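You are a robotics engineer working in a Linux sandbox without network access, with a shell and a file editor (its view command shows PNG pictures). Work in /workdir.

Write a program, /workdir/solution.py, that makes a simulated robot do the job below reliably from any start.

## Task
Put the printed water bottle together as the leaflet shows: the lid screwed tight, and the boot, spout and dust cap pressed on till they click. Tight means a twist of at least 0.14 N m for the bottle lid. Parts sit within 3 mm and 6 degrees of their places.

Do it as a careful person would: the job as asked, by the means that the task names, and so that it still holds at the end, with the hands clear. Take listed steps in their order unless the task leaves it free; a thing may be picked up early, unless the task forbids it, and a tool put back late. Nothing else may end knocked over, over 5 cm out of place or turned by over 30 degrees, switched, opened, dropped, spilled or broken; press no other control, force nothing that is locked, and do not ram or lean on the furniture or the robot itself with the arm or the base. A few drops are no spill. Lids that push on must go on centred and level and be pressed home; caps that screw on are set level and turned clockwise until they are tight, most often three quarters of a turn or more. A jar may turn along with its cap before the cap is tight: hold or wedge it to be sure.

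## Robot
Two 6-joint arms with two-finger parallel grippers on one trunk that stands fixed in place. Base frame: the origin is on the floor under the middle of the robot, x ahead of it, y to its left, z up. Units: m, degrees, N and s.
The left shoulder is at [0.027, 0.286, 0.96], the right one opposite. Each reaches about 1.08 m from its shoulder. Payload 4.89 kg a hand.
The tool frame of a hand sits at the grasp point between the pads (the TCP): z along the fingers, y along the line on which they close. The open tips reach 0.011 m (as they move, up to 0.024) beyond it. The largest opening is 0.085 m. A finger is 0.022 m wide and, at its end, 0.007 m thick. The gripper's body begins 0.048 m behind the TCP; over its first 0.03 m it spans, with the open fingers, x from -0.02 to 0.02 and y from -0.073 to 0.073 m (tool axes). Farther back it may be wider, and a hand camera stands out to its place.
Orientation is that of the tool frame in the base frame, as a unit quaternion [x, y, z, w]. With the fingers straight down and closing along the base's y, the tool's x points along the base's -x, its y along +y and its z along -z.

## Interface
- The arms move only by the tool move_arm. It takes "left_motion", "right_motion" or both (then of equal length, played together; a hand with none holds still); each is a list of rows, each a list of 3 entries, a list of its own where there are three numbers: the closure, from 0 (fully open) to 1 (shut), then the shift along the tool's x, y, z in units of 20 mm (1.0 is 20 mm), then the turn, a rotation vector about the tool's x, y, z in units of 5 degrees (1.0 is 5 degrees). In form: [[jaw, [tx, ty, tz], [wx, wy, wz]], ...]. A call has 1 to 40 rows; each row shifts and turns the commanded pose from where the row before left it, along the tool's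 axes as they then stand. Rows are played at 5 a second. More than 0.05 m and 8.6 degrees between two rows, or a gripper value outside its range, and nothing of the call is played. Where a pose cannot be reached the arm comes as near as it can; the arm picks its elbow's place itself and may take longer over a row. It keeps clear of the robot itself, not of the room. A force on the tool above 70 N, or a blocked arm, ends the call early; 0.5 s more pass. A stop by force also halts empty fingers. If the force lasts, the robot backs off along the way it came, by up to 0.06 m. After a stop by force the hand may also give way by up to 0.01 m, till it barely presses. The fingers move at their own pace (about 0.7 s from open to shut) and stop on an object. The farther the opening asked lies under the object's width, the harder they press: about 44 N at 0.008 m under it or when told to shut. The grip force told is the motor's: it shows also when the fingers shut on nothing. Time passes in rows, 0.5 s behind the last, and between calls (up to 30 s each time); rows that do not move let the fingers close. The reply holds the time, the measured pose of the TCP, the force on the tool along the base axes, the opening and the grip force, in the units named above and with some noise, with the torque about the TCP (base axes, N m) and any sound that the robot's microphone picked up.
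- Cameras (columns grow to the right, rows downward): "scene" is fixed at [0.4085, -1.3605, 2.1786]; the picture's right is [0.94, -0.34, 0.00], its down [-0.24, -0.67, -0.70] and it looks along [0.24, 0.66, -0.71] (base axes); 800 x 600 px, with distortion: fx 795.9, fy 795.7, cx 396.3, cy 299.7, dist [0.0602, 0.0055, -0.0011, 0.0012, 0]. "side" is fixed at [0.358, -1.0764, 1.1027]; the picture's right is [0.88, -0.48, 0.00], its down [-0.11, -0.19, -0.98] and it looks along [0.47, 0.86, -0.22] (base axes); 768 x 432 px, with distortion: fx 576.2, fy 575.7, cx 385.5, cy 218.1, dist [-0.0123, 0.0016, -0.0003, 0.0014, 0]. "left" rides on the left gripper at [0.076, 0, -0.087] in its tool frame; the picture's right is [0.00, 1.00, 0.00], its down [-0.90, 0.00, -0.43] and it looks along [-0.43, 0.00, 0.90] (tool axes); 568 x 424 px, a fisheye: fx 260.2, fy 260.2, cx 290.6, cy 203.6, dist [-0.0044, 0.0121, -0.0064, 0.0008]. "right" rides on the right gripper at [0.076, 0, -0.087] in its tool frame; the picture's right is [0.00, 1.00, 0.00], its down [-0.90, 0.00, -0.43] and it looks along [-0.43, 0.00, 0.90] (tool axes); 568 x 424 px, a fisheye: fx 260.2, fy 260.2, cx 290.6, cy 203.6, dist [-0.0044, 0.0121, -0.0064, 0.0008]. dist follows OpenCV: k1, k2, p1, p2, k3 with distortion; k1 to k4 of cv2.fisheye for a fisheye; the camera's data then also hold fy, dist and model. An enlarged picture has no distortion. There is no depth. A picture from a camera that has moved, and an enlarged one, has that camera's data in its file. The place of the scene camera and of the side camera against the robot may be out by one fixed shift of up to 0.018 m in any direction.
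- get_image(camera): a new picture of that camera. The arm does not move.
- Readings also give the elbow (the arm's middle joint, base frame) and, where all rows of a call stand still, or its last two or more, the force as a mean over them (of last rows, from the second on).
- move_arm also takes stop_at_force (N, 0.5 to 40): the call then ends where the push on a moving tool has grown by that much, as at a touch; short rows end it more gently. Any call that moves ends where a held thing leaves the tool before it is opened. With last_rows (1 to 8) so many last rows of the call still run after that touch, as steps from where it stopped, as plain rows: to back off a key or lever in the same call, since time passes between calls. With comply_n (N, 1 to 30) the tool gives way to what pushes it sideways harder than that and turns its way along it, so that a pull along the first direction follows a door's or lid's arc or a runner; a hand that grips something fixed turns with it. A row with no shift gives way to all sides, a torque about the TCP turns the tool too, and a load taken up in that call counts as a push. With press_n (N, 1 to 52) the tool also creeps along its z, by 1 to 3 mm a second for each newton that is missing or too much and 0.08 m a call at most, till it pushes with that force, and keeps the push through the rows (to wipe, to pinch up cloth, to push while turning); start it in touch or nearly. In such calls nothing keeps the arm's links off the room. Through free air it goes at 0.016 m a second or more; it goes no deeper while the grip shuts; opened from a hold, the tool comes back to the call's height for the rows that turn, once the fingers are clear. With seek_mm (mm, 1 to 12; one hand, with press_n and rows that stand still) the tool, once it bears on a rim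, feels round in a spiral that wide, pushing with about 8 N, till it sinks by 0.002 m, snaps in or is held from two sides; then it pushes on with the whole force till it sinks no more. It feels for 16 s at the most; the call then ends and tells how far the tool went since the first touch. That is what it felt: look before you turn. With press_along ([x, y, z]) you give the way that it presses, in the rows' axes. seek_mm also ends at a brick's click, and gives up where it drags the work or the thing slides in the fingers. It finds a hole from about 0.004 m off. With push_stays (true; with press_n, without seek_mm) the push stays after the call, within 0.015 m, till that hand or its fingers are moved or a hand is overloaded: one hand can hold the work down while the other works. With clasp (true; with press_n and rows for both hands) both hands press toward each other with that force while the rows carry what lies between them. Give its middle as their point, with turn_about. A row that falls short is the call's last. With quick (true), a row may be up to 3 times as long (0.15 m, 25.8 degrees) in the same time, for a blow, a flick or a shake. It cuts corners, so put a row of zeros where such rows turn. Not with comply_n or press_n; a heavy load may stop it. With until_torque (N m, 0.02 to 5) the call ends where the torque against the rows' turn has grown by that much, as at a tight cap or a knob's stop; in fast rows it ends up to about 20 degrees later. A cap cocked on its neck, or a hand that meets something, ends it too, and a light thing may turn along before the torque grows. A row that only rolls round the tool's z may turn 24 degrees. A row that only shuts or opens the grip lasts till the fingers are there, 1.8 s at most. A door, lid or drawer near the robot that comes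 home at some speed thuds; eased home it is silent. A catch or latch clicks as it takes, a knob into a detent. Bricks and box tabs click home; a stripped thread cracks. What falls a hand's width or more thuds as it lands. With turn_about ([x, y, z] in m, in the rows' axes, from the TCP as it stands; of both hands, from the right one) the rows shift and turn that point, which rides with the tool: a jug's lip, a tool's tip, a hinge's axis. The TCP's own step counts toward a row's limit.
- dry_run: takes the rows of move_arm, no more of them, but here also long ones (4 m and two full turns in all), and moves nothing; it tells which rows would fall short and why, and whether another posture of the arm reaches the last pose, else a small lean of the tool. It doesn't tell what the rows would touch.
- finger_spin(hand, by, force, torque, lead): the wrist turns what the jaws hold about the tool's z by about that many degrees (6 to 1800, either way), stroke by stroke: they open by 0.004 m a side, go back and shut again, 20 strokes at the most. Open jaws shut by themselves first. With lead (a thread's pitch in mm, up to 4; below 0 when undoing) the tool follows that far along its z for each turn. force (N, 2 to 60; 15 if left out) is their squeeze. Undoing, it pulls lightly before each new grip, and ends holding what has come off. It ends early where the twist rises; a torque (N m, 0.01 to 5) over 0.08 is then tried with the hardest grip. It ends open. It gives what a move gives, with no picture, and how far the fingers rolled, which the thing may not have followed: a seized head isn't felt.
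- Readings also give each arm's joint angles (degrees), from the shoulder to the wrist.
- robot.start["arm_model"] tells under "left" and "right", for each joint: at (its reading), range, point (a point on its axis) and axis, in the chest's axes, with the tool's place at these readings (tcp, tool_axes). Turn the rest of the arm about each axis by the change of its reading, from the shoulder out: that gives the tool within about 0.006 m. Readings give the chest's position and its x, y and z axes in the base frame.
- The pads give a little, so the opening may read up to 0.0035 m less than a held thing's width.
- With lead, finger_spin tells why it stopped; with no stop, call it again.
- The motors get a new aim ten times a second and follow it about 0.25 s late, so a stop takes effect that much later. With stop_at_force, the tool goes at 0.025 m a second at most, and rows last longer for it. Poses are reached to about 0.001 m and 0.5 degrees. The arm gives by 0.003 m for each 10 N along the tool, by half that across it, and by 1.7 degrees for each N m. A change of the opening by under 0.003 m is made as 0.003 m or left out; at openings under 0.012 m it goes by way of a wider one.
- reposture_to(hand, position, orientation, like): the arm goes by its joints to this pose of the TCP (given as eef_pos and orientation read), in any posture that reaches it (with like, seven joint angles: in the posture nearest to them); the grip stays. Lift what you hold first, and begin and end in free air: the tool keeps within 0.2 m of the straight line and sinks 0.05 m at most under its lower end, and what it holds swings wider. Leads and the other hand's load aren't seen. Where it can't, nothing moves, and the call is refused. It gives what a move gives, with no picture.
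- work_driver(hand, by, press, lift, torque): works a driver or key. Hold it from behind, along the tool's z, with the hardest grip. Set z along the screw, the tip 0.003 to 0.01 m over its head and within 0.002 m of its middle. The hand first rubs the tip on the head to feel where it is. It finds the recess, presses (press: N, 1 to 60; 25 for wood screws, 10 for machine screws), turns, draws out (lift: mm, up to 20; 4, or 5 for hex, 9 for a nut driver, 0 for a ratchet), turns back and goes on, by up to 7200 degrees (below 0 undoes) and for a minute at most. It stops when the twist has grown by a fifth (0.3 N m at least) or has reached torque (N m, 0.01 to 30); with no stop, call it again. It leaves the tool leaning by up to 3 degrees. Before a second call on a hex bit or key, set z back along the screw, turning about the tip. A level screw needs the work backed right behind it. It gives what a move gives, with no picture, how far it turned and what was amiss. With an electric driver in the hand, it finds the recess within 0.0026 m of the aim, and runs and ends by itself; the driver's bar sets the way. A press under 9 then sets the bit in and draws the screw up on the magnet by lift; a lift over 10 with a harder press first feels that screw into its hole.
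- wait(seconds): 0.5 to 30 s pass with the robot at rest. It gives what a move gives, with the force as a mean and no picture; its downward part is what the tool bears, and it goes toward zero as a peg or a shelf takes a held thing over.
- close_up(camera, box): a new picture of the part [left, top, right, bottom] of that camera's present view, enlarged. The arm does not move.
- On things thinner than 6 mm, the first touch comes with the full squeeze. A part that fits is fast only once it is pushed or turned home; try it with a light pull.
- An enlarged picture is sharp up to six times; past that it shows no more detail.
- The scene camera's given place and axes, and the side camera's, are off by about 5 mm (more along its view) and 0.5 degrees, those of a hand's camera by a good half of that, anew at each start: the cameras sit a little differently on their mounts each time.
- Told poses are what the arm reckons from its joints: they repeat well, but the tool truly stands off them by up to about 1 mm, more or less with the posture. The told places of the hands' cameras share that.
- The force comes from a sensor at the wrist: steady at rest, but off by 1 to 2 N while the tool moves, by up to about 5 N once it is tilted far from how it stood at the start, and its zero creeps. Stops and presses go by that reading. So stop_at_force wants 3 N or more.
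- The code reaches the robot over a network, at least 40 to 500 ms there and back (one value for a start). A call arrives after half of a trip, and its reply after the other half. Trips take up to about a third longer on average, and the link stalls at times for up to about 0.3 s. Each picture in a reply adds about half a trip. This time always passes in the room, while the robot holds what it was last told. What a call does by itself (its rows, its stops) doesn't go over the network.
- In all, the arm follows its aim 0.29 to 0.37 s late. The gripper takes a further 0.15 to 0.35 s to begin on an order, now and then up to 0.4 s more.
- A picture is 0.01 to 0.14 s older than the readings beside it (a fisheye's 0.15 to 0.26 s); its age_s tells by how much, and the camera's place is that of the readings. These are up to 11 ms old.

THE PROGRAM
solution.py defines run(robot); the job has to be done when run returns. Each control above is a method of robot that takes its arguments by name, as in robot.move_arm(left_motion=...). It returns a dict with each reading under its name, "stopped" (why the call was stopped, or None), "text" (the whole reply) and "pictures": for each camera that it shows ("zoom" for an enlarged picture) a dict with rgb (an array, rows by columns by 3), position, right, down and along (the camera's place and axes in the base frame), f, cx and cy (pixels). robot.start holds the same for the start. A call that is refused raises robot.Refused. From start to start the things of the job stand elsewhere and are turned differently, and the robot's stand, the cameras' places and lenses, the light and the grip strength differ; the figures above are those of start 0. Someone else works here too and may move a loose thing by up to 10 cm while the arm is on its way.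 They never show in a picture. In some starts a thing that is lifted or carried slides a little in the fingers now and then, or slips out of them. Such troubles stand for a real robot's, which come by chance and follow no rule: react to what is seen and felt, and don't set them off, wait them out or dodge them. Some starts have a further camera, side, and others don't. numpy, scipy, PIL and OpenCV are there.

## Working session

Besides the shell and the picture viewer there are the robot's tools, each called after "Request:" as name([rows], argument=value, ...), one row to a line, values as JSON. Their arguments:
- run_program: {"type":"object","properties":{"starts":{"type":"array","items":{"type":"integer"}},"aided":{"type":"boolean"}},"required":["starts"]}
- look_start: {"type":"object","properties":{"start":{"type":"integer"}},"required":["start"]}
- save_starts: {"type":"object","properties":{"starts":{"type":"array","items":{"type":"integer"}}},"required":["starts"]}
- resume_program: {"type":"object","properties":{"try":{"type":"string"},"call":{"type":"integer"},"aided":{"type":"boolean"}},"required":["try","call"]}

Start 0 reads:
clock: 0.0
left_eef_pos: [0.5357, 0.1654, 1.018]
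left_orientation: [0.0, 1.0, 0.0, 0.0]
left_contact_force: [0.0, 0.0, 0.0]
left_ft_torque: [0.0, 0.0, 0.0]
left_width: 0.0851
left_grip_force: 0.1
left_joint angles: [13.7, 6.8, 0.0, 101.4, 108.1, 90.0, 13.7]
left_elbow: [0.1071, 0.401, 1.382]
right_eef_pos: [0.3983, -0.6141, 1.0169]
right_orientation: [0.001, 1.0, 0.0, 0.0]
right_contact_force: [0.0, 0.0, 0.0]
right_ft_torque: [0.0, 0.0, 0.0]
right_width: 0.0851
right_grip_force: 0.0
right_joint angles: [-49.9, -15.0, 0.0, 121.5, 106.6, 90.0, -49.9]
right_elbow: [-0.005, -0.3322, 1.3711]
chest position: [-0.0, 0.0, 0.96]
chest axes: [[1.0, -0.0004, 0.0], [0.0004, 1.0, 0.0], [0.0, 0.0, 1.0]]
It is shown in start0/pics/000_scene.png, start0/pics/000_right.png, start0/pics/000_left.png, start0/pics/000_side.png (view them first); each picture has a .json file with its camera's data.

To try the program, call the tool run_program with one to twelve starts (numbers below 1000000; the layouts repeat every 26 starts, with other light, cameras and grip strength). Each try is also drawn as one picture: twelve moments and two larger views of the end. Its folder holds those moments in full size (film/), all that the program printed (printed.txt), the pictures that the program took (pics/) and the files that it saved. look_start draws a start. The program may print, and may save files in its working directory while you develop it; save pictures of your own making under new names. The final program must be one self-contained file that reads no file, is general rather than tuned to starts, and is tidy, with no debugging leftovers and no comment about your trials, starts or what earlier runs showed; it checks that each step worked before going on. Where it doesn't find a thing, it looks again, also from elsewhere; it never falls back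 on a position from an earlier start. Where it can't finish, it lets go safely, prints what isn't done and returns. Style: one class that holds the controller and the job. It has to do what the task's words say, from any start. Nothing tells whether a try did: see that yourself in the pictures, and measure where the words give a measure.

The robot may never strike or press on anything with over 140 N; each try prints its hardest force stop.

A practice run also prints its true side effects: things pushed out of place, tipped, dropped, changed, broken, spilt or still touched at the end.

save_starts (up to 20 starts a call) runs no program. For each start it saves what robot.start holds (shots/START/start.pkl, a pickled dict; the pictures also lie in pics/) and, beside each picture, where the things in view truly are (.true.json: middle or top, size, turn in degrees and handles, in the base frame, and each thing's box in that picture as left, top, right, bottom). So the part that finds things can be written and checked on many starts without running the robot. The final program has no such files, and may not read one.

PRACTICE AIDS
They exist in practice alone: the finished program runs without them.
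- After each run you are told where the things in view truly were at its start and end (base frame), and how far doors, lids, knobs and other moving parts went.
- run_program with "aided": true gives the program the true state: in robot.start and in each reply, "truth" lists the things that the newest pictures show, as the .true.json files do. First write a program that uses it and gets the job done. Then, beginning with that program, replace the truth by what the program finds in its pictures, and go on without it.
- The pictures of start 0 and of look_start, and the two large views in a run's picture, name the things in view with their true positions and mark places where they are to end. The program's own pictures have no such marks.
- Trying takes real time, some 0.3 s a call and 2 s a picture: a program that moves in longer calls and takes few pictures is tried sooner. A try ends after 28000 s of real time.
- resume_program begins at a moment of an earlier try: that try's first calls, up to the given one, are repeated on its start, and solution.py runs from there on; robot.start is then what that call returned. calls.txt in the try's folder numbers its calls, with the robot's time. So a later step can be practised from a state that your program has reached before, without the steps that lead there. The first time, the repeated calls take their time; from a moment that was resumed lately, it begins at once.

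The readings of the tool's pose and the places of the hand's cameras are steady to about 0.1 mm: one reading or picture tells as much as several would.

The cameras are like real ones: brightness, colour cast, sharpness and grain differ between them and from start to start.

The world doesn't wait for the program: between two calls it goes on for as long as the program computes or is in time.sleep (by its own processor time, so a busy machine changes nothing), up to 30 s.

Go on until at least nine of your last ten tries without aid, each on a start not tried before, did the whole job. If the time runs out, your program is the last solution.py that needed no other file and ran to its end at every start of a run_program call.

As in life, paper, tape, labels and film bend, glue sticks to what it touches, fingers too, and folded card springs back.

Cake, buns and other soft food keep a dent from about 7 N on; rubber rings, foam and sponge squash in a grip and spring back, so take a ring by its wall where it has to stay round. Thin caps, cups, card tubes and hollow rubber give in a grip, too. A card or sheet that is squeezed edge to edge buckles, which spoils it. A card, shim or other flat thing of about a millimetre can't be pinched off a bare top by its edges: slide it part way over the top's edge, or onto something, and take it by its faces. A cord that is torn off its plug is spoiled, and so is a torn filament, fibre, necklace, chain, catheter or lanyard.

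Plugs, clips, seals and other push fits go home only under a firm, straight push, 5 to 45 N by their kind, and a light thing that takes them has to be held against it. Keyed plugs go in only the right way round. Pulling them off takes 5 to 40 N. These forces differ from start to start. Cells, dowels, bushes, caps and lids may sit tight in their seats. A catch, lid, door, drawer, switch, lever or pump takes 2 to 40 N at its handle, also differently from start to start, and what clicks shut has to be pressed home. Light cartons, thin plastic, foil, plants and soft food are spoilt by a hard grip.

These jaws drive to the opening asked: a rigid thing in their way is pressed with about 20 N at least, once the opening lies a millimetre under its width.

```bash
cd /workdir; ls -laR . | head -60; for f in start0/pics/*.json; do echo $f; cat $f; echo; done; nproc; free -g; python3 -c "import cv2, numpy, scipy; print(cv2.__version__, numpy.__version__, scipy.__version__)"
```

```text
.:
total 16
drwxr-xr-x  4 agent agent 4096 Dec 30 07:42 .
drwxr-xr-x 22 root  root  4096 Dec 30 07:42 ..
drwxr-xr-x  2 agent agent 4096 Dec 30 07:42 pics
drwxr-xr-x  3 agent agent 4096 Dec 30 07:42 start0

./pics:
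total 8
drwxr-xr-x 2 agent agent 4096 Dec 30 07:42 .
drwxr-xr-x 4 agent agent 4096 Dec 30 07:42 ..

./start0:
total 12
drwxr-xr-x 3 agent agent 4096 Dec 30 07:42 .
drwxr-xr-x 4 agent agent 4096 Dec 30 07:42 ..
drwxr-xr-x 2 agent agent 4096 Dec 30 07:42 pics

./start0/pics:
total 1952
drwxr-xr-x 2 agent agent   4096 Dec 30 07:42 .
drwxr-xr-x 3 agent agent   4096 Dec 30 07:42 ..
-rw-r--r-- 1 agent agent    274 Jan  1  1970 000_left.json
-rw-r--r-- 1 agent agent 321195 Jan  1  1970 000_left.png
-rw-r--r-- 1 agent agent    271 Jan  1  1970 000_right.json
-rw-r--r-- 1 agent agent 382563 Jan  1  1970 000_right.png
-rw-r--r-- 1 agent agent    277 Jan  1  1970 000_scene.json
-rw-r--r-- 1 agent agent 781845 Jan  1  1970 000_scene.png
-rw-r--r-- 1 agent agent    275 Jan  1  1970 000_side.json
-rw-r--r-- 1 agent agent 480231 Jan  1  1970 000_side.png
start0/pics/000_left.json
{"position": [0.4603, 0.1651, 1.1046], "right": [-0.0001, 1.0, -0.0015], "down": [0.9031, 0.0008, 0.4296], "along": [0.4296, -0.0013, -0.9031], "f": 260.2, "cx": 290.6, "cy": 203.6, "fy": 260.2, "dist": [-0.0044, 0.0121, -0.0064, 0.0008], "model": "fisheye", "age_s": 0.219}
start0/pics/000_right.json
{"position": [0.3219, -0.6143, 1.1034], "right": [0.0009, 1.0, -0.0018], "down": [0.9029, -0.0001, 0.43], "along": [0.43, -0.0021, -0.9029], "f": 260.2, "cx": 290.6, "cy": 203.6, "fy": 260.2, "dist": [-0.0044, 0.0121, -0.0064, 0.0008], "model": "fisheye", "age_s": 0.204}
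start0/pics/000_scene.json
{"position": [0.4085, -1.3605, 2.1786], "right": [0.9413, -0.3376, 0.0], "down": [-0.2396, -0.6681, -0.7044], "along": [0.2378, 0.6631, -0.7098], "f": 795.9, "cx": 396.3, "cy": 299.7, "fy": 795.7, "dist": [0.0602, 0.0055, -0.0011, 0.0012, 0], "model": "radial", "age_s": 0.099}
start0/pics/000_side.json
{"position": [0.358, -1.0764, 1.1027], "right": [0.8777, -0.4792, 0.0], "down": [-0.1059, -0.194, -0.9753], "along": [0.4673, 0.856, -0.2211], "f": 576.2, "cx": 385.5, "cy": 218.1, "fy": 575.7, "dist": [-0.0123, 0.0016, -0.0003, 0.0014, 0], "model": "radial", "age_s": 0.118}
2
               total        used        free      shared  buff/cache   available
Mem:               3           0           3           0           0           3
Swap:              0           0           0
4.12.0 2.3.5 1.16.1
```

View /workdir/start0/pics/000_scene.png

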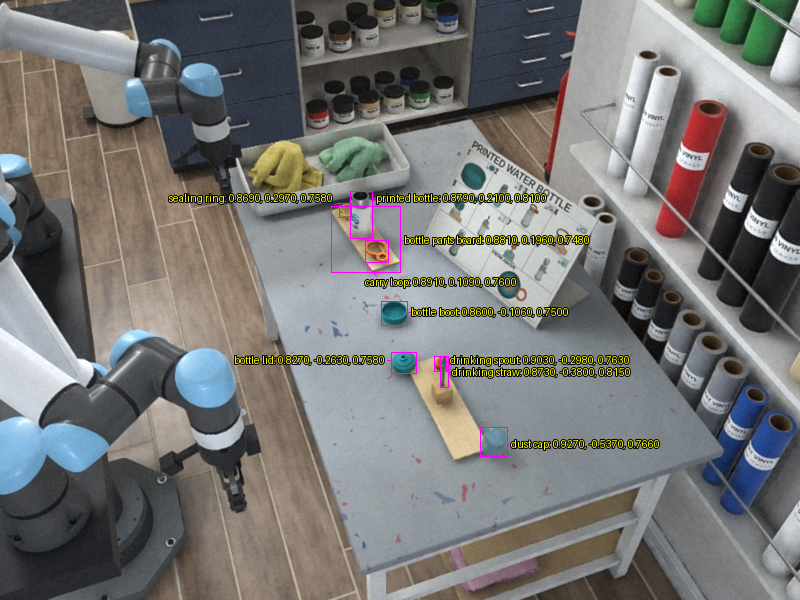

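View /workdir/start0/pics/000_right.png

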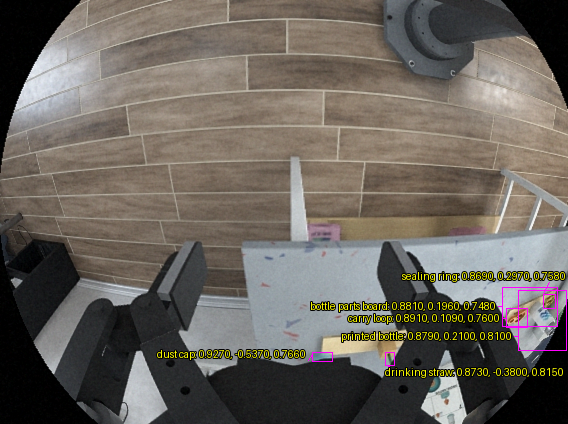

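View /workdir/start0/pics/000_left.png

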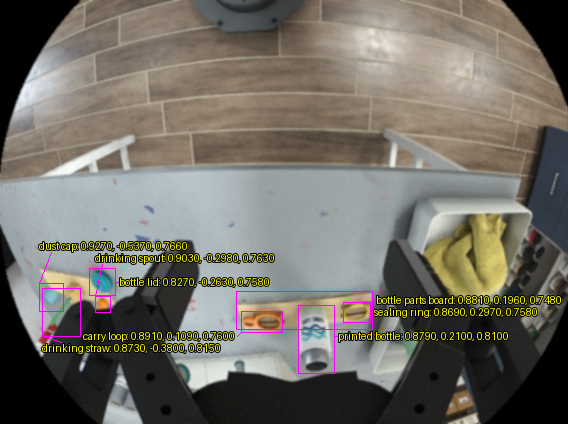

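View /workdir/start0/pics/000_side.png

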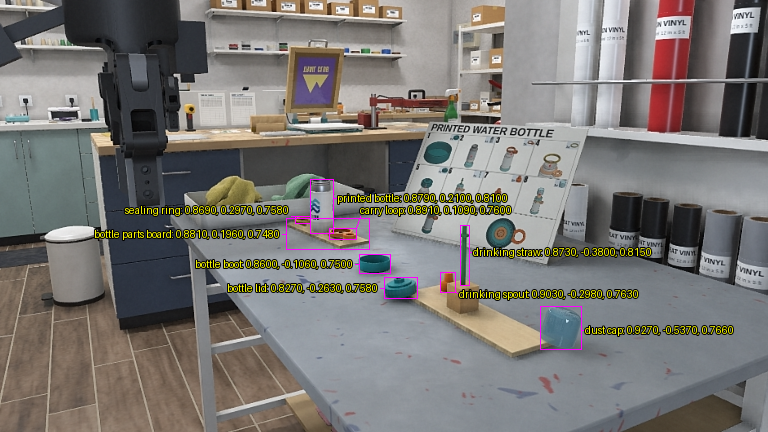

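Request:
save_starts(starts=[0,1,2,3,4,5,6,7,8,9,10,11,12])

```text
shots/0: start.pkl, pics/000_scene.true.json, pics/000_right.true.json, pics/000_left.true.json, pics/000_side.true.json
shots/1: start.pkl, pics/000_scene.true.json, pics/000_right.true.json, pics/000_left.true.json, pics/000_side.true.json
shots/2: start.pkl, pics/000_scene.true.json, pics/000_right.true.json, pics/000_left.true.json, pics/000_side.true.json
shots/3: start.pkl, pics/000_scene.true.json, pics/000_right.true.json, pics/000_left.true.json, pics/000_side.true.json
shots/4: start.pkl, pics/000_scene.true.json, pics/000_right.true.json, pics/000_left.true.json, pics/000_side.true.json
shots/5: start.pkl, pics/000_scene.true.json, pics/000_right.true.json, pics/000_left.true.json, pics/000_side.true.json
shots/6: start.pkl, pics/000_scene.true.json, pics/000_right.true.json, pics/000_left.true.json, pics/000_side.true.json
shots/7: start.pkl, pics/000_scene.true.json, pics/000_right.true.json, pics/000_left.true.json, pics/000_side.true.json
shots/8: start.pkl, pics/000_scene.true.json, pics/000_right.true.json, pics/000_left.true.json, pics/000_side.true.json
shots/9: start.pkl, pics/000_scene.true.json, pics/000_right.true.json, pics/000_left.true.json, pics/000_side.true.json
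shots/10: start.pkl, pics/000_scene.true.json, pics/000_right.true.json, pics/000_left.true.json, pics/000_side.true.json
shots/11: start.pkl, pics/000_scene.true.json, pics/000_right.true.json, pics/000_left.true.json, pics/000_side.true.json
shots/12: start.pkl, pics/000_scene.true.json, pics/000_right.true.json, pics/000_left.true.json, pics/000_side.true.json
```

```bash
cd /workdir; cat > solution.py <<'E'
def run(robot):
    s = robot.start
    for k,v in s.items():
        if k!='pictures': print(k, v)
    r = robot.close_up(camera='side', box=[385,110,595,270])
    print(r['text'])
    r = robot.close_up(camera='side', box=[410,125,510,200])
    r = robot.close_up(camera='side', box=[490,130,590,205])
    r = robot.close_up(camera='side', box=[395,170,495,245])
    r = robot.close_up(camera='side', box=[470,180,580,265])
    r = robot.close_up(camera='side', box=[270,170,400,260])
    r = robot.close_up(camera='side', box=[350,215,490,320])
    r = robot.close_up(camera='side', box=[490,290,600,370])
    r = robot.close_up(camera='scene', box=[425,135,600,335])
    r = robot.close_up(camera='scene', box=[310,180,420,280])
    r = robot.close_up(camera='scene', box=[370,290,520,470])
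    print({k:(v if k!='rgb' else v.shape) for k,v in r['pictures']['zoom'].items()})
E
```

```text
(no output)
```

Request:
run_program(starts=[0], aided=true)

```text
start 0: the program ran to its end; ended at 2 s after 11 calls; force stops 0; side effects: none; picture: runs/002_start0/film.png
truly, at the start (base frame, m): bottle boot middle [0.86, -0.106, 0.75], turned -6.0 degrees; carry loop middle [0.891, 0.109, 0.76], turned -83.0 degrees; sealing ring middle [0.869, 0.297, 0.758], turned -83.0 degrees; drinking straw middle [0.873, -0.38, 0.815], turned -88.0 degrees; printed bottle middle [0.879, 0.21, 0.81], turned -83.0 degrees; bottle lid middle [0.827, -0.263, 0.758], turned -111.0 degrees; drinking spout middle [0.903, -0.298, 0.763], turned 81.0 degrees; dust cap middle [0.927, -0.537, 0.766], turned -15.0 degrees; bottle parts board middle [0.881, 0.196, 0.748], turned -83.0 degrees
truly, at the end (base frame, m): bottle boot middle [0.86, -0.106, 0.75], turned -6.0 degrees; carry loop middle [0.891, 0.109, 0.76], turned -83.0 degrees; sealing ring middle [0.869, 0.297, 0.758], turned -83.0 degrees; drinking straw middle [0.873, -0.38, 0.815], turned -88.0 degrees; printed bottle middle [0.879, 0.21, 0.81], turned -83.0 degrees; bottle lid middle [0.827, -0.263, 0.758], turned -111.0 degrees; drinking spout middle [0.903, -0.298, 0.763], turned 81.0 degrees; dust cap middle [0.927, -0.537, 0.766], turned -15.0 degrees; bottle parts board middle [0.881, 0.196, 0.748], turned -83.0 degrees
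t_top_z': [0.748, 0.883]}, {'name': 'printed bottle', 'centre': [0.879, 0.21, 0.81], 'size': [0.056, 0.056, 0.124], 'yaw': -83.0, 'tilt': 0, 'foot_top_z': [0.748, 0.872]}, {'name': 'bottle lid', 'centre': [0.827, -0.263, 0.758], 'size': [0.056, 0.054, 0.027], 'yaw': -111.0, 'tilt': 10, 'foot_top_z': [0.738, 0.778]}, {'name': 'drinking spout', 'centre': [0.903, -0.298, 0.763], 'size': [0.028, 0.026, 0.031], 'yaw': 81.0, 'tilt': 0, 'foot_top_z': [0.748, 0.779]}, {'name': 'dust cap', 'centre': [0.927, -0.537, 0.766], 'size': [0.049, 0.049, 0.043], 'yaw': -15.0, 'tilt': 11, 'foot_top_z': [0.739, 0.793]}, {'name': 'bottle parts board', 'centre': [0.881, 0.196, 0.748], 'size': [0.27, 0.08, 0.016], 'yaw': -83.0, 'tilt': 0, 'foot_top_z': [0.74, 0.756]}]
arm_model {'left': {'at': [13.74, 6.76, 0.0, 101.38, 108.14, 89.99, 13.74], 'range': [[-170.0, 170.0], [-95.0, 112.0], [0.0, 0.0], [2.0, 164.0], [-66.0, 273.0], [-170.0, 170.0], [-175.0, 175.0]], 'point': [[0.06, 0.42, 0.0], [0.0272, 0.2859, 0.0], [0.0272, 0.2859, 0.0], [0.1069, 0.4013, 0.4221], [0.4688, 0.3128, 0.3], [0.4386, 0.1895, 0.3], [0.5358, 0.1657, 0.2001]], 'axis': [[0.0, 0.0, -1.0], [0.2375, 0.9714, 0.0], [0.0, 0.0, 0.0], [0.2375, 0.9714, 0.0], [-0.2375, -0.9714, 0.0], [0.9714, -0.2375, 0.0001], [-0.0001, 0.0002, 1.0]], 'slides': [False, False, False, False, False, False, False], 'tcp': [0.5358, 0.1657, 0.058], 'tool_axes': [[-1.0, 0.0, -0.0001], [0.0, 1.0, -0.0002], [0.0001, -0.0002, -1.0]]}, 'right': {'at': [-49.94, -14.95, 0.0, 121.5, 106.59, 90.0, -49.87], 'range': [[-170.0, 170.0], [-95.0, 112.0], [0.0, 0.0], [2.0, 164.0], [-66.0, 273.0], [-170.0, 170.0], [-175.0, 175.0]], 'point': [[0.06, -0.42, 0.0], [0.1656, -0.3312, 0.0], [0.1656, -0.3312, 0.0], [-0.0052, -0.3316, 0.4106], [0.2366, -0.6192, 0.299], [0.3338, -0.5374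, 0.299], [0.3982, -0.614, 0.1991]], 'axis': [[0.0, 0.0, 1.0], [0.7653, 0.6437, 0.0], [0.0, 0.0, 0.0], [0.7653, 0.6437, 0.0], [-0.7653, -0.6437, 0.0], [-0.6437, 0.7653, -0.0008], [0.0005, -0.0006, -1.0]], 'slides': [False, False, False, False, False, False, False], 'tcp': [0.3983, -0.6141, 0.057], 'tool_axes': [[-1.0, 0.0011, -0.0005], [0.0011, 1.0, -0.0006], [0.0005, -0.0006, -1.0]]}}
2.72 times; it has an f, cx and cy of its own
{'position': array([ 0.4085, -1.3605,  2.1786]), 'right': array([ 0.9413, -0.3376,  0.    ]), 'down': array([-0.2396, -0.6681, -0.7044]), 'along': array([ 0.2378,  0.6631, -0.7098]), 'f': 2664.2, 'cx': 237.3, 'cy': 32.4, 'age_s': 0.109, 'rgb': (602, 800, 3)}
```

```bash
cd /workdir; ls -R runs shots/0; cat runs/002_start0/printed.txt | cut -c1-2500; cat runs/002_start0/calls.txt; cat shots/0/pics/000_scene.true.json
```

```text
runs:
002_start0

runs/002_start0:
calls.txt
film
film.png
pics
printed.txt
solution.py

runs/002_start0/film:
00_0s.png
01_0s.png
02_0s.png
03_0s.png
04_0s.png
05_0s.png
06_2s.png
07_2s.png
08_2s.png
09_2s.png
10_2s.png
11_2s.png

runs/002_start0/pics:
000_left.json
000_left.png
000_right.json
000_right.png
000_scene.json
000_scene.png
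000_side.json
000_side.png
001_zoom.json
001_zoom.png
002_zoom.json
002_zoom.png
003_zoom.json
003_zoom.png
004_zoom.json
004_zoom.png
005_zoom.json
005_zoom.png
006_zoom.json
006_zoom.png
007_zoom.json
007_zoom.png
008_zoom.json
008_zoom.png
009_zoom.json
009_zoom.png
010_zoom.json
010_zoom.png
011_zoom.json
011_zoom.png

shots/0:
pics
start.pkl

shots/0/pics:
000_left.json
000_left.png
000_left.true.json
000_right.json
000_right.png
000_right.true.json
000_scene.json
000_scene.png
000_scene.true.json
000_side.json
000_side.png
000_side.true.json
stopped None
text clock: 0.0
left_eef_pos: [0.5357, 0.1654, 1.018]
left_orientation: [0.0, 1.0, 0.0, 0.0]
left_contact_force: [0.0, 0.0, 0.0]
left_ft_torque: [0.0, 0.0, 0.0]
left_width: 0.0851
left_grip_force: 0.1
left_joint angles: [13.7, 6.8, 0.0, 101.4, 108.1, 90.0, 13.7]
left_elbow: [0.1071, 0.401, 1.382]
right_eef_pos: [0.3983, -0.6141, 1.0169]
right_orientation: [0.001, 1.0, 0.0, 0.0]
right_contact_force: [0.0, 0.0, 0.0]
right_ft_torque: [0.0, 0.0, 0.0]
right_width: 0.0851
right_grip_force: 0.0
right_joint angles: [-49.9, -15.0, 0.0, 121.5, 106.6, 90.0, -49.9]
right_elbow: [-0.005, -0.3322, 1.3711]
chest position: [-0.0, 0.0, 0.96]
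chest axes: [[1.0, -0.0004, 0.0], [0.0004, 1.0, 0.0], [0.0, 0.0, 1.0]]
clock 0.0
left_eef_pos [0.5357, 0.1654, 1.018]
left_orientation [0.0, 1.0, 0.0, 0.0]
left_contact_force [0.0, 0.0, 0.0]
left_ft_torque [0.0, 0.0, 0.0]
left_width 0.0851
left_grip_force 0.1
left_joint angles [13.7, 6.8, 0.0, 101.4, 108.1, 90.0, 13.7]
left_elbow [0.1071, 0.401, 1.382]
right_eef_pos [0.3983, -0.6141, 1.0169]
right_orientation [0.001, 1.0, 0.0, 0.0]
right_contact_force [0.0, 0.0, 0.0]
right_ft_torque [0.0, 0.0, 0.0]
right_width 0.0851
right_grip_force 0.0
right_joint angles [-49.9, -15.0, 0.0, 121.5, 106.6, 90.0, -49.9]
right_elbow [-0.005, -0.3322, 1.3711]
chest position [-0.0, 0.0, 0.96]
chest axes [[1.0, -0.0004, 0.0], [0.0004, 1.0, 0.0], [0.0, 0.0, 1.0]]
truth [{'name': 'bottle boot', 'centre': [0.86, -0.106, 0.75], 'size': [0.064, 0.062, 0.02], 'yaw': -6.0, 'tilt': 0, 'foot_top_z': [0.74, 0.76]}, {'name': 'carry loop', 'centre': [0.891, 0.109, 0.76], 'size': [0.082, 0.055, 0.008], 'yaw': -83.0, 'tilt': 0, 'foot_top_z': [0.756, 0.764]}, {'name': 'sealing ring', 'centre': [0.869, 0.297, 0.758], 'size': [0.054, 0.054, 0.005], 'yaw': -83.0, 'tilt': 0, 'foot_top_z': [0.756, 0.761]}, {'name': 'drinking straw', 'centre': [0.873, -0.38, 0.815], 'size': [0.014, 0.014, 0.135], 'yaw': -88.0, 'tilt': 0, 'foot_top_z': [0.748, 0.883]}, {'name': 'printed bottle', 'centre': [0.879, 0.21, 0.81], 'size': [0.056, 0.056, 0.124], 'yaw': -83.0, 'tilt': 0, 'foot_top_z': [0.748, 0.872]}, {'name': 'bottle lid', 'centre': [0.827, -0.263, 0.758], 'size': [0.056, 0.054, 0.027], 'yaw': -111.0, 'tilt': 10, 'foot_top_z': [0.738, 0.778]}, {'name': 'drinking spout', 'centre': [0.903, -0.298, 0.763], 'size': [0.028, 0.026, 0.031], 'yaw': 81.0, 'tilt': 0, 'foot_top_z': [0.748, 0.779]}, {'name': 'dust cap', 'centre': [0.927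, -0.537, 0.766], 'size': [0.049, 0.049, 0.043], 'yaw': -15.0, 'tilt': 11, 'foot_top_z': [0.739, 0.793]}, {'name': 'bottle parts board', 'centre': [0.881, 0.196, 0.748], 'size': [0.27, 0.08, 0.016], 'yaw': -83.0, 'tilt': 0, 'foot_top_z': [0.74, 0.756]}]
arm_model {'left': {'at': [13.74, 6.76, 0.0, 101.38, 108.14, 89.99, 13.74], 'range': [[-170.0, 170.0], [-95.0, 112.0], [0.0, 0.0], [2.0, 164.0], [-66.0, 273.0], [-170.0, 170.0], [-175.0, 175.0]], 'point': [[0.06, 0.42, 0.0], [0.0272, 0.2859, 0.0], [0.0272, 0.2859, 0.0], [0.1069, 0.4013, 0.4221], [0.4688, 0.3128, 0.3], [0.4386, 0.1895, 0.3], [0.5358, 0.1657, 0.2001]], 'axis': [[0.0, 0.0, -1.0], [0.2375, 0.9714, 0.0], [0.0, 0.0, 0.0], [0.2375, 0.9714, 0.0], [-0.2375, -0.9714, 0.0], [0.9714, -0.2375, 0.0001], [-0.0001, 0.0002, 1.0]], 'slides': [False, False, False, False, False, False, False], 'tcp': [0.5358, 0.1657, 0.058], 'tool_axes': [[-1.0, 0.0, -0.0001], [0.0, 1.0, -0.0002], [0.0001, -0.0002, -1.0]]}, 'right': {'at': [-49.94, -14.95, 0.0, 121.5, 106.59, 90.0, -49.87], 'range': [[-170.0, 170.0], [-95.0, 112.0], [0.0, 0.0], [2.0, 164.0], [-66.0, 273.0], [-170.0, 170.0], [-175.0, 175.0]], 'point': [[0.06, -0.42, 0.0], [0.1656, -0.3312, 0.0], [0.1656, -0.3312, 0.0], [-0.0052, -0.3316, 0.4106], [0.2366, -0.6192, 0.299], [0.3338, -0.5374, 0.299], [0.3982, -0.614, 0.1991]], 'axis': [[0.0, 0.0, 1.0], [0.7653, 0.6437, 0.0], [0.0, 0.0, 0.0], [0.7653, 0.6437, 0.0], [-0.7653, -0.6437, 0.0], [-0.6437, 0.7653, -0.0008], [0.0005, -0.0006, -1.0]], 'slides': [False, False, False, False, False, False, False], 'tcp': [0.3983, -0.6141, 0.057], 'tool_axes': [[-1.0, 0.0011, -0.0005], [0.0011, 1.0, -0.0006], [0.0005, -0.0006, -1.0]]}}
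2.72 times; it has an f, cx and cy of its own
{'position': array([ 0.4085, -1.3605,  2.1786]), 'right': array([ 0.9413, -0.3376,  0.    ]), 'down': array([-0.2396, -0.6681, -0.7044]), 'along': array([ 0.2378,  0.6631, -0.7098]), 'f': 2664.2, 'cx': 237.3, 'cy': 32.4, 'age_s': 0.109, 'rgb': (602, 800, 3)}
1 0.1 s close_up
2 0.2 s close_up
3 0.4 s close_up
4 0.5 s close_up
5 0.7 s close_up
6 0.8 s close_up
7 0.9 s close_up
8 1.1 s close_up
9 1.2 s close_up
10 1.4 s close_up
11 1.6 s close_up
{"time_s": 0.0, "things": [{"name": "bottle boot", "centre": [0.86, -0.106, 0.75], "size": [0.064, 0.062, 0.02], "yaw": -6.0, "tilt": 0, "foot_top_z": [0.74, 0.76], "box": [381, 301, 407, 325]}, {"name": "carry loop", "centre": [0.891, 0.109, 0.76], "size": [0.082, 0.055, 0.008], "yaw": -83.0, "tilt": 0, "foot_top_z": [0.756, 0.764], "box": [365, 240, 388, 262]}, {"name": "sealing ring", "centre": [0.869, 0.297, 0.758], "size": [0.054, 0.054, 0.005], "yaw": -83.0, "tilt": 0, "foot_top_z": [0.756, 0.761], "box": [339, 203, 351, 217]}, {"name": "drinking straw", "centre": [0.873, -0.38, 0.815], "size": [0.014, 0.014, 0.135], "yaw": -88.0, "tilt": 0, "foot_top_z": [0.748, 0.883], "box": [440, 356, 448, 387]}, {"name": "printed bottle", "centre": [0.879, 0.21, 0.81], "size": [0.056, 0.056, 0.124], "yaw": -83.0, "tilt": 0, "foot_top_z": [0.748, 0.872], "box": [350, 191, 372, 238]}, {"name": "bottle lid", "centre": [0.827, -0.263, 0.758], "size": [0.056, 0.054, 0.027], "yaw": -111.0, "tilt": 10, "foot_top_z": [0.738, 0.778], "box": [391, 352, 416, 373]}, {"name": "drinking spout", "centre": [0.903, -0.298, 0.763], "size": [0.028, 0.026, 0.031], "yaw": 81.0, "tilt": 0, "foot_top_z": [0.748, 0.779], "box": [434, 356, 446, 371]}, {"name": "dust cap", "centre": [0.927, -0.537, 0.766], "size": [0.049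, 0.049, 0.043], "yaw": -15.0, "tilt": 11, "foot_top_z": [0.739, 0.793], "box": [480, 427, 507, 456]}, {"name": "bottle parts board", "centre": [0.881, 0.196, 0.748], "size": [0.27, 0.08, 0.016], "yaw": -83.0, "tilt": 0, "foot_top_z": [0.74, 0.756], "box": [331, 206, 400, 272]}]}
```

View /workdir/runs/002_start0/pics/001_zoom.png

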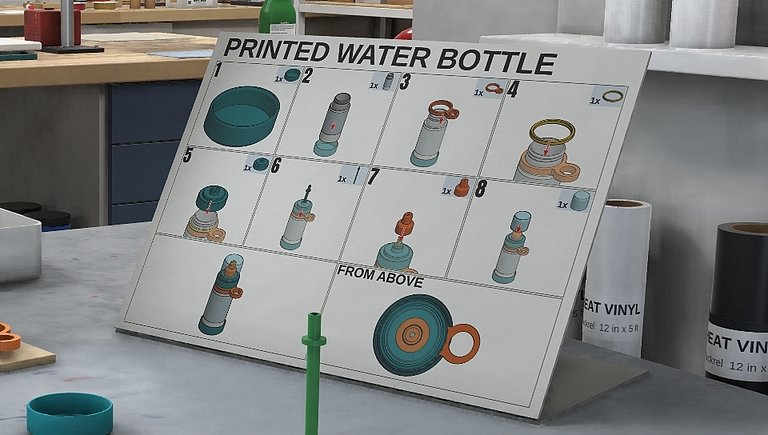

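View /workdir/runs/002_start0/pics/009_zoom.png

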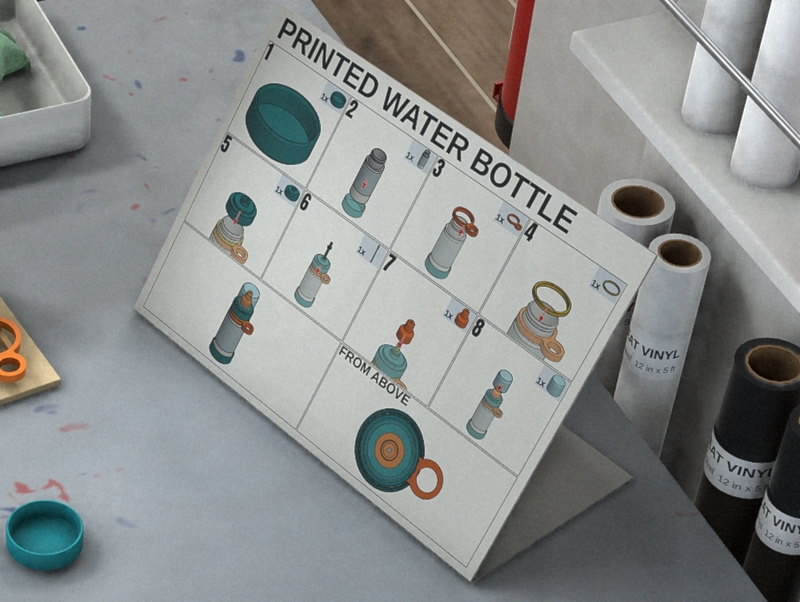

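View /workdir/runs/002_start0/pics/006_zoom.png

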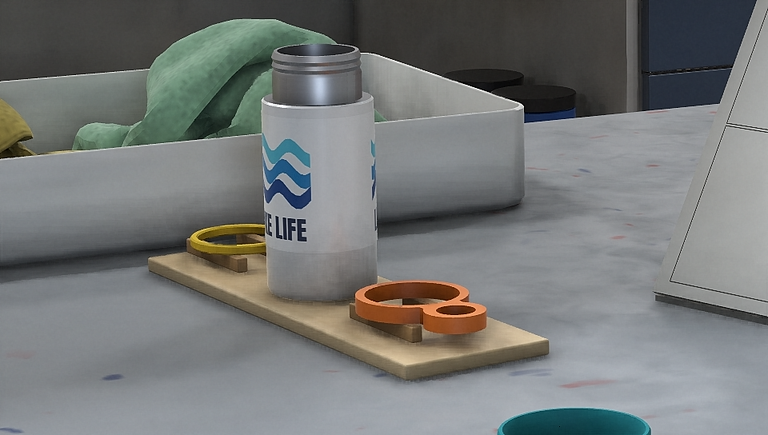

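View /workdir/runs/002_start0/pics/007_zoom.png

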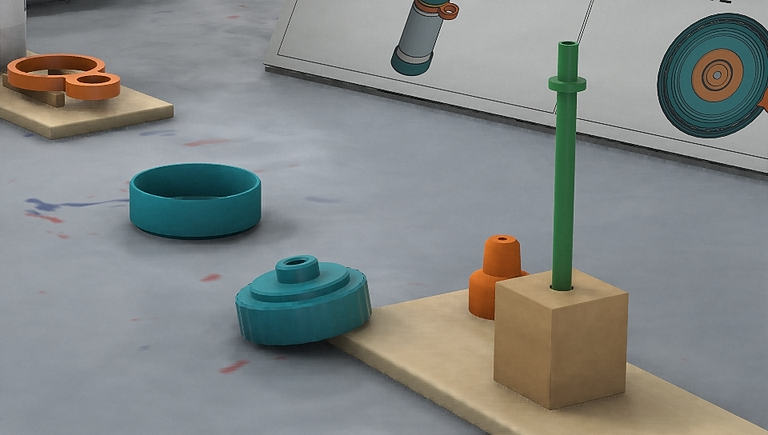

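View /workdir/runs/002_start0/film.png

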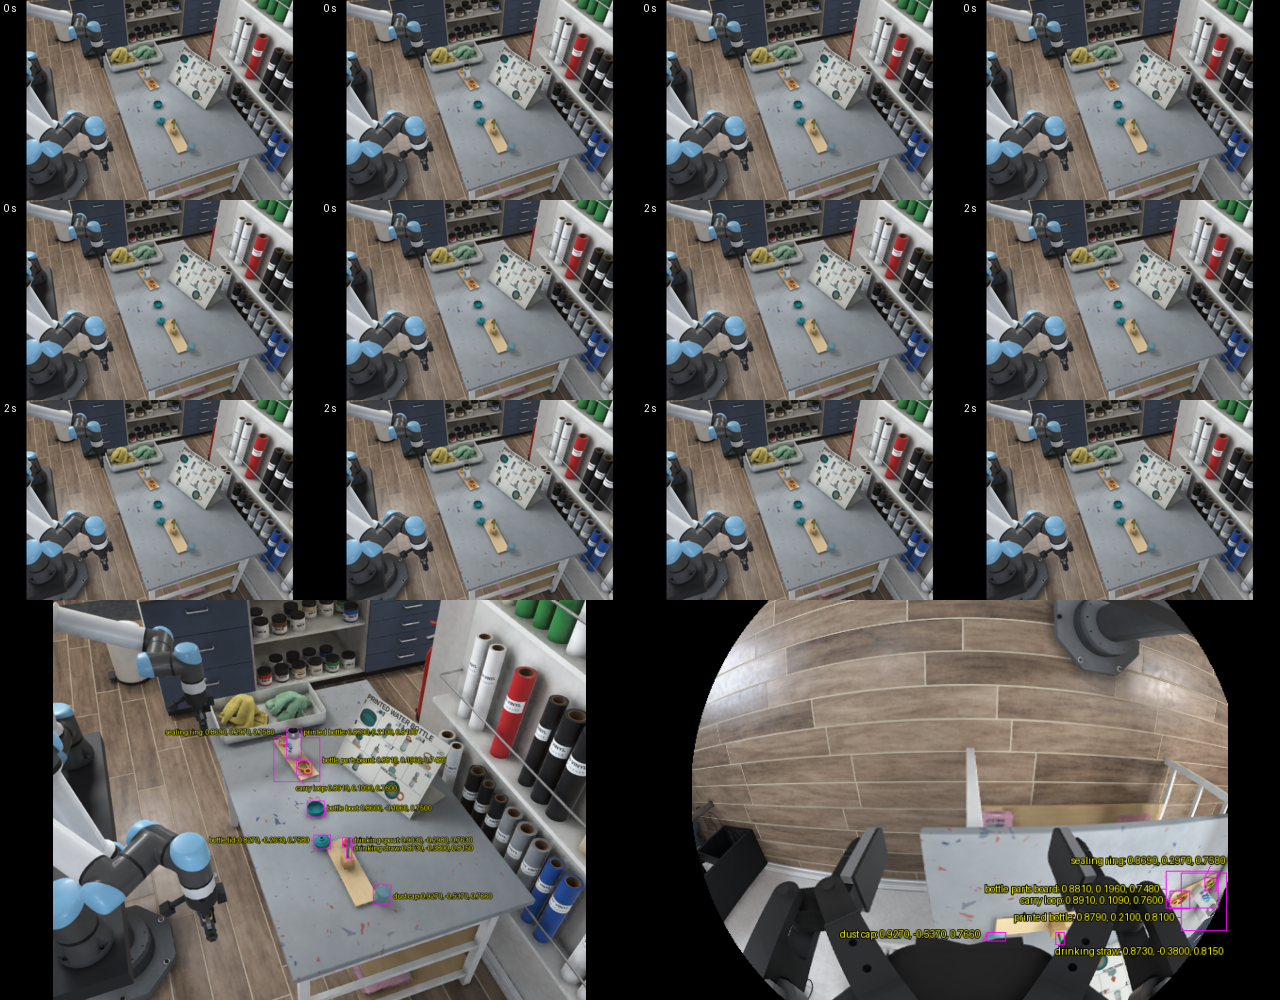

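Request:
save_starts(starts=[26,27,28,29,30,31,32,33,34,35,36,37,38])

```text
shots/26: start.pkl, pics/000_scene.true.json, pics/000_right.true.json, pics/000_left.true.json, pics/000_side.true.json
shots/27: start.pkl, pics/000_scene.true.json, pics/000_right.true.json, pics/000_left.true.json, pics/000_side.true.json
shots/28: start.pkl, pics/000_scene.true.json, pics/000_right.true.json, pics/000_left.true.json, pics/000_side.true.json
shots/29: start.pkl, pics/000_scene.true.json, pics/000_right.true.json, pics/000_left.true.json, pics/000_side.true.json
shots/30: start.pkl, pics/000_scene.true.json, pics/000_right.true.json, pics/000_left.true.json, pics/000_side.true.json
shots/31: start.pkl, pics/000_scene.true.json, pics/000_right.true.json, pics/000_left.true.json, pics/000_side.true.json
shots/32: start.pkl, pics/000_scene.true.json, pics/000_right.true.json, pics/000_left.true.json, pics/000_side.true.json
shots/33: start.pkl, pics/000_scene.true.json, pics/000_right.true.json, pics/000_left.true.json, pics/000_side.true.json
shots/34: start.pkl, pics/000_scene.true.json, pics/000_right.true.json, pics/000_left.true.json, pics/000_side.true.json
shots/35: start.pkl, pics/000_scene.true.json, pics/000_right.true.json, pics/000_left.true.json, pics/000_side.true.json
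shots/36: start.pkl, pics/000_scene.true.json, pics/000_right.true.json, pics/000_left.true.json, pics/000_side.true.json
shots/37: start.pkl, pics/000_scene.true.json, pics/000_right.true.json, pics/000_left.true.json, pics/000_side.true.json
shots/38: start.pkl, pics/000_scene.true.json, pics/000_right.true.json, pics/000_left.true.json, pics/000_side.true.json
```

```bash
cd /workdir; cat > summ.py <<'E'
import json,glob,pickle,sys,os
for s in sorted(int(x) for x in os.listdir('shots')):
    d=pickle.load(open(f'shots/{s}/start.pkl','rb'))
    print('==',s,list(d['pictures']), 'L',d['left_eef_pos'],'R',d['right_eef_pos'],'chest',d['chest position'],d['chest axes'][0], 'scene',d['pictures']['scene']['position'])
    T={}
    for f in glob.glob(f'shots/{s}/pics/*.true.json'):
        for t in json.load(open(f))['things']: T[t['name']]=t
    if s<13:
      for n,t in sorted(T.items()): print('   ',n,t['centre'],t['size'],t['yaw'],t['tilt'],t['foot_top_z'])
E
python3 summ.py
python3 - <<'E'
from PIL import Image
W=Image.new('RGB',(1600,1200))
for k,s in enumerate([1,2,3,4]):
    W.paste(Image.open(f'/workdir/shots/{s}/pics/000_scene.png').resize((800,600)),(800*(k%2),600*(k//2)))
W.save('/workdir/m1.png')
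E
```

```text
== 0 ['scene', 'right', 'left', 'side'] L [0.5357, 0.1654, 1.018] R [0.3983, -0.6141, 1.0169] chest [-0.0, 0.0, 0.96] [1.0, -0.0004, 0.0] scene [ 0.4085 -1.3605  2.1786]
    bottle boot [0.86, -0.106, 0.75] [0.064, 0.062, 0.02] -6.0 0 [0.74, 0.76]
    bottle lid [0.827, -0.263, 0.758] [0.056, 0.054, 0.027] -111.0 10 [0.738, 0.778]
    bottle parts board [0.881, 0.196, 0.748] [0.27, 0.08, 0.016] -83.0 0 [0.74, 0.756]
    carry loop [0.891, 0.109, 0.76] [0.082, 0.055, 0.008] -83.0 0 [0.756, 0.764]
    drinking spout [0.903, -0.298, 0.763] [0.028, 0.026, 0.031] 81.0 0 [0.748, 0.779]
    drinking straw [0.873, -0.38, 0.815] [0.014, 0.014, 0.135] -88.0 0 [0.748, 0.883]
    dust cap [0.927, -0.537, 0.766] [0.049, 0.049, 0.043] -15.0 11 [0.739, 0.793]
    printed bottle [0.879, 0.21, 0.81] [0.056, 0.056, 0.124] -83.0 0 [0.748, 0.872]
    sealing ring [0.869, 0.297, 0.758] [0.054, 0.054, 0.005] -83.0 0 [0.756, 0.761]
== 1 ['scene', 'right', 'left', 'side'] L [0.5447, 0.1321, 1.0869] R [0.6935, -0.292, 1.0177] chest [0.0001, 0.0001, 0.9601] [1.0, -0.0004, 0.0] scene [ 0.7406 -0.7749  1.5598]
    bottle boot [0.877, -0.174, 0.75] [0.064, 0.062, 0.02] 30.0 0 [0.74, 0.76]
    bottle lid [0.912, -0.329, 0.76] [0.056, 0.054, 0.027] 34.0 14 [0.74, 0.78]
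    carry loop [0.883, 0.053, 0.76] [0.082, 0.055, 0.008] -91.0 0 [0.756, 0.764]
    drinking spout [0.93, -0.472, 0.76] [0.028, 0.026, 0.031] -157.0 24 [0.738, 0.781]
    drinking straw [0.878, -0.426, 0.815] [0.014, 0.014, 0.135] -90.0 0 [0.748, 0.883]
    dust cap [0.85, -0.542, 0.769] [0.049, 0.049, 0.043] -151.0 0 [0.748, 0.791]
    lid parts board [0.878, -0.45, 0.764] [0.27, 0.08, 0.048] -90.0 0 [0.74, 0.788]
    printed bottle [0.845, 0.159, 0.776] [0.056, 0.056, 0.124] -139.0 90 [0.748, 0.804]
    sealing ring [0.888, 0.243, 0.758] [0.054, 0.054, 0.005] -91.0 0 [0.756, 0.761]
== 2 ['scene', 'right', 'left', 'side'] L [0.7067, 0.3049, 1.0221] R [0.592, -0.1471, 1.0793] chest [0.0, -0.0001, 0.9599] [1.0, -0.0004, 0.0] scene [ 0.5684 -1.0287  1.707 ]
    bottle boot [0.881, 0.012, 0.75] [0.064, 0.062, 0.02] -23.0 0 [0.74, 0.76]
    bottle lid [0.906, -0.161, 0.759] [0.056, 0.054, 0.027] -36.0 12 [0.739, 0.778]
    bottle parts board [0.842, 0.31, 0.748] [0.27, 0.08, 0.016] -82.0 0 [0.74, 0.756]
    carry loop [0.854, 0.223, 0.76] [0.082, 0.055, 0.008] -82.0 0 [0.756, 0.764]
    drinking spout [0.856, -0.42, 0.763] [0.028, 0.026, 0.031] 13.0 0 [0.748, 0.779]
    drinking straw [0.878, -0.276, 0.815] [0.014, 0.014, 0.135] -90.0 0 [0.748, 0.883]
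    dust cap [0.919, -0.428, 0.767] [0.049, 0.049, 0.043] 19.0 13 [0.738, 0.795]
    printed bottle [0.84, 0.324, 0.81] [0.056, 0.056, 0.124] -82.0 0 [0.748, 0.872]
    sealing ring [0.828, 0.411, 0.758] [0.054, 0.054, 0.005] -82.0 0 [0.756, 0.761]
    shirt tote [0.852, 0.595, 0.77] [0.25, 0.46, 0.06] -90.0 0 [0.74, 0.8]Traceback (most recent call last):
  File "/workdir/summ.py", line 9, in <module>
    for n,t in sorted(T.items()): print('   ',n,t['centre'],t['size'],t['yaw'],t['tilt'],t['foot_top_z'])
                                                            ~^^^^^^^^
KeyError: 'size'
```

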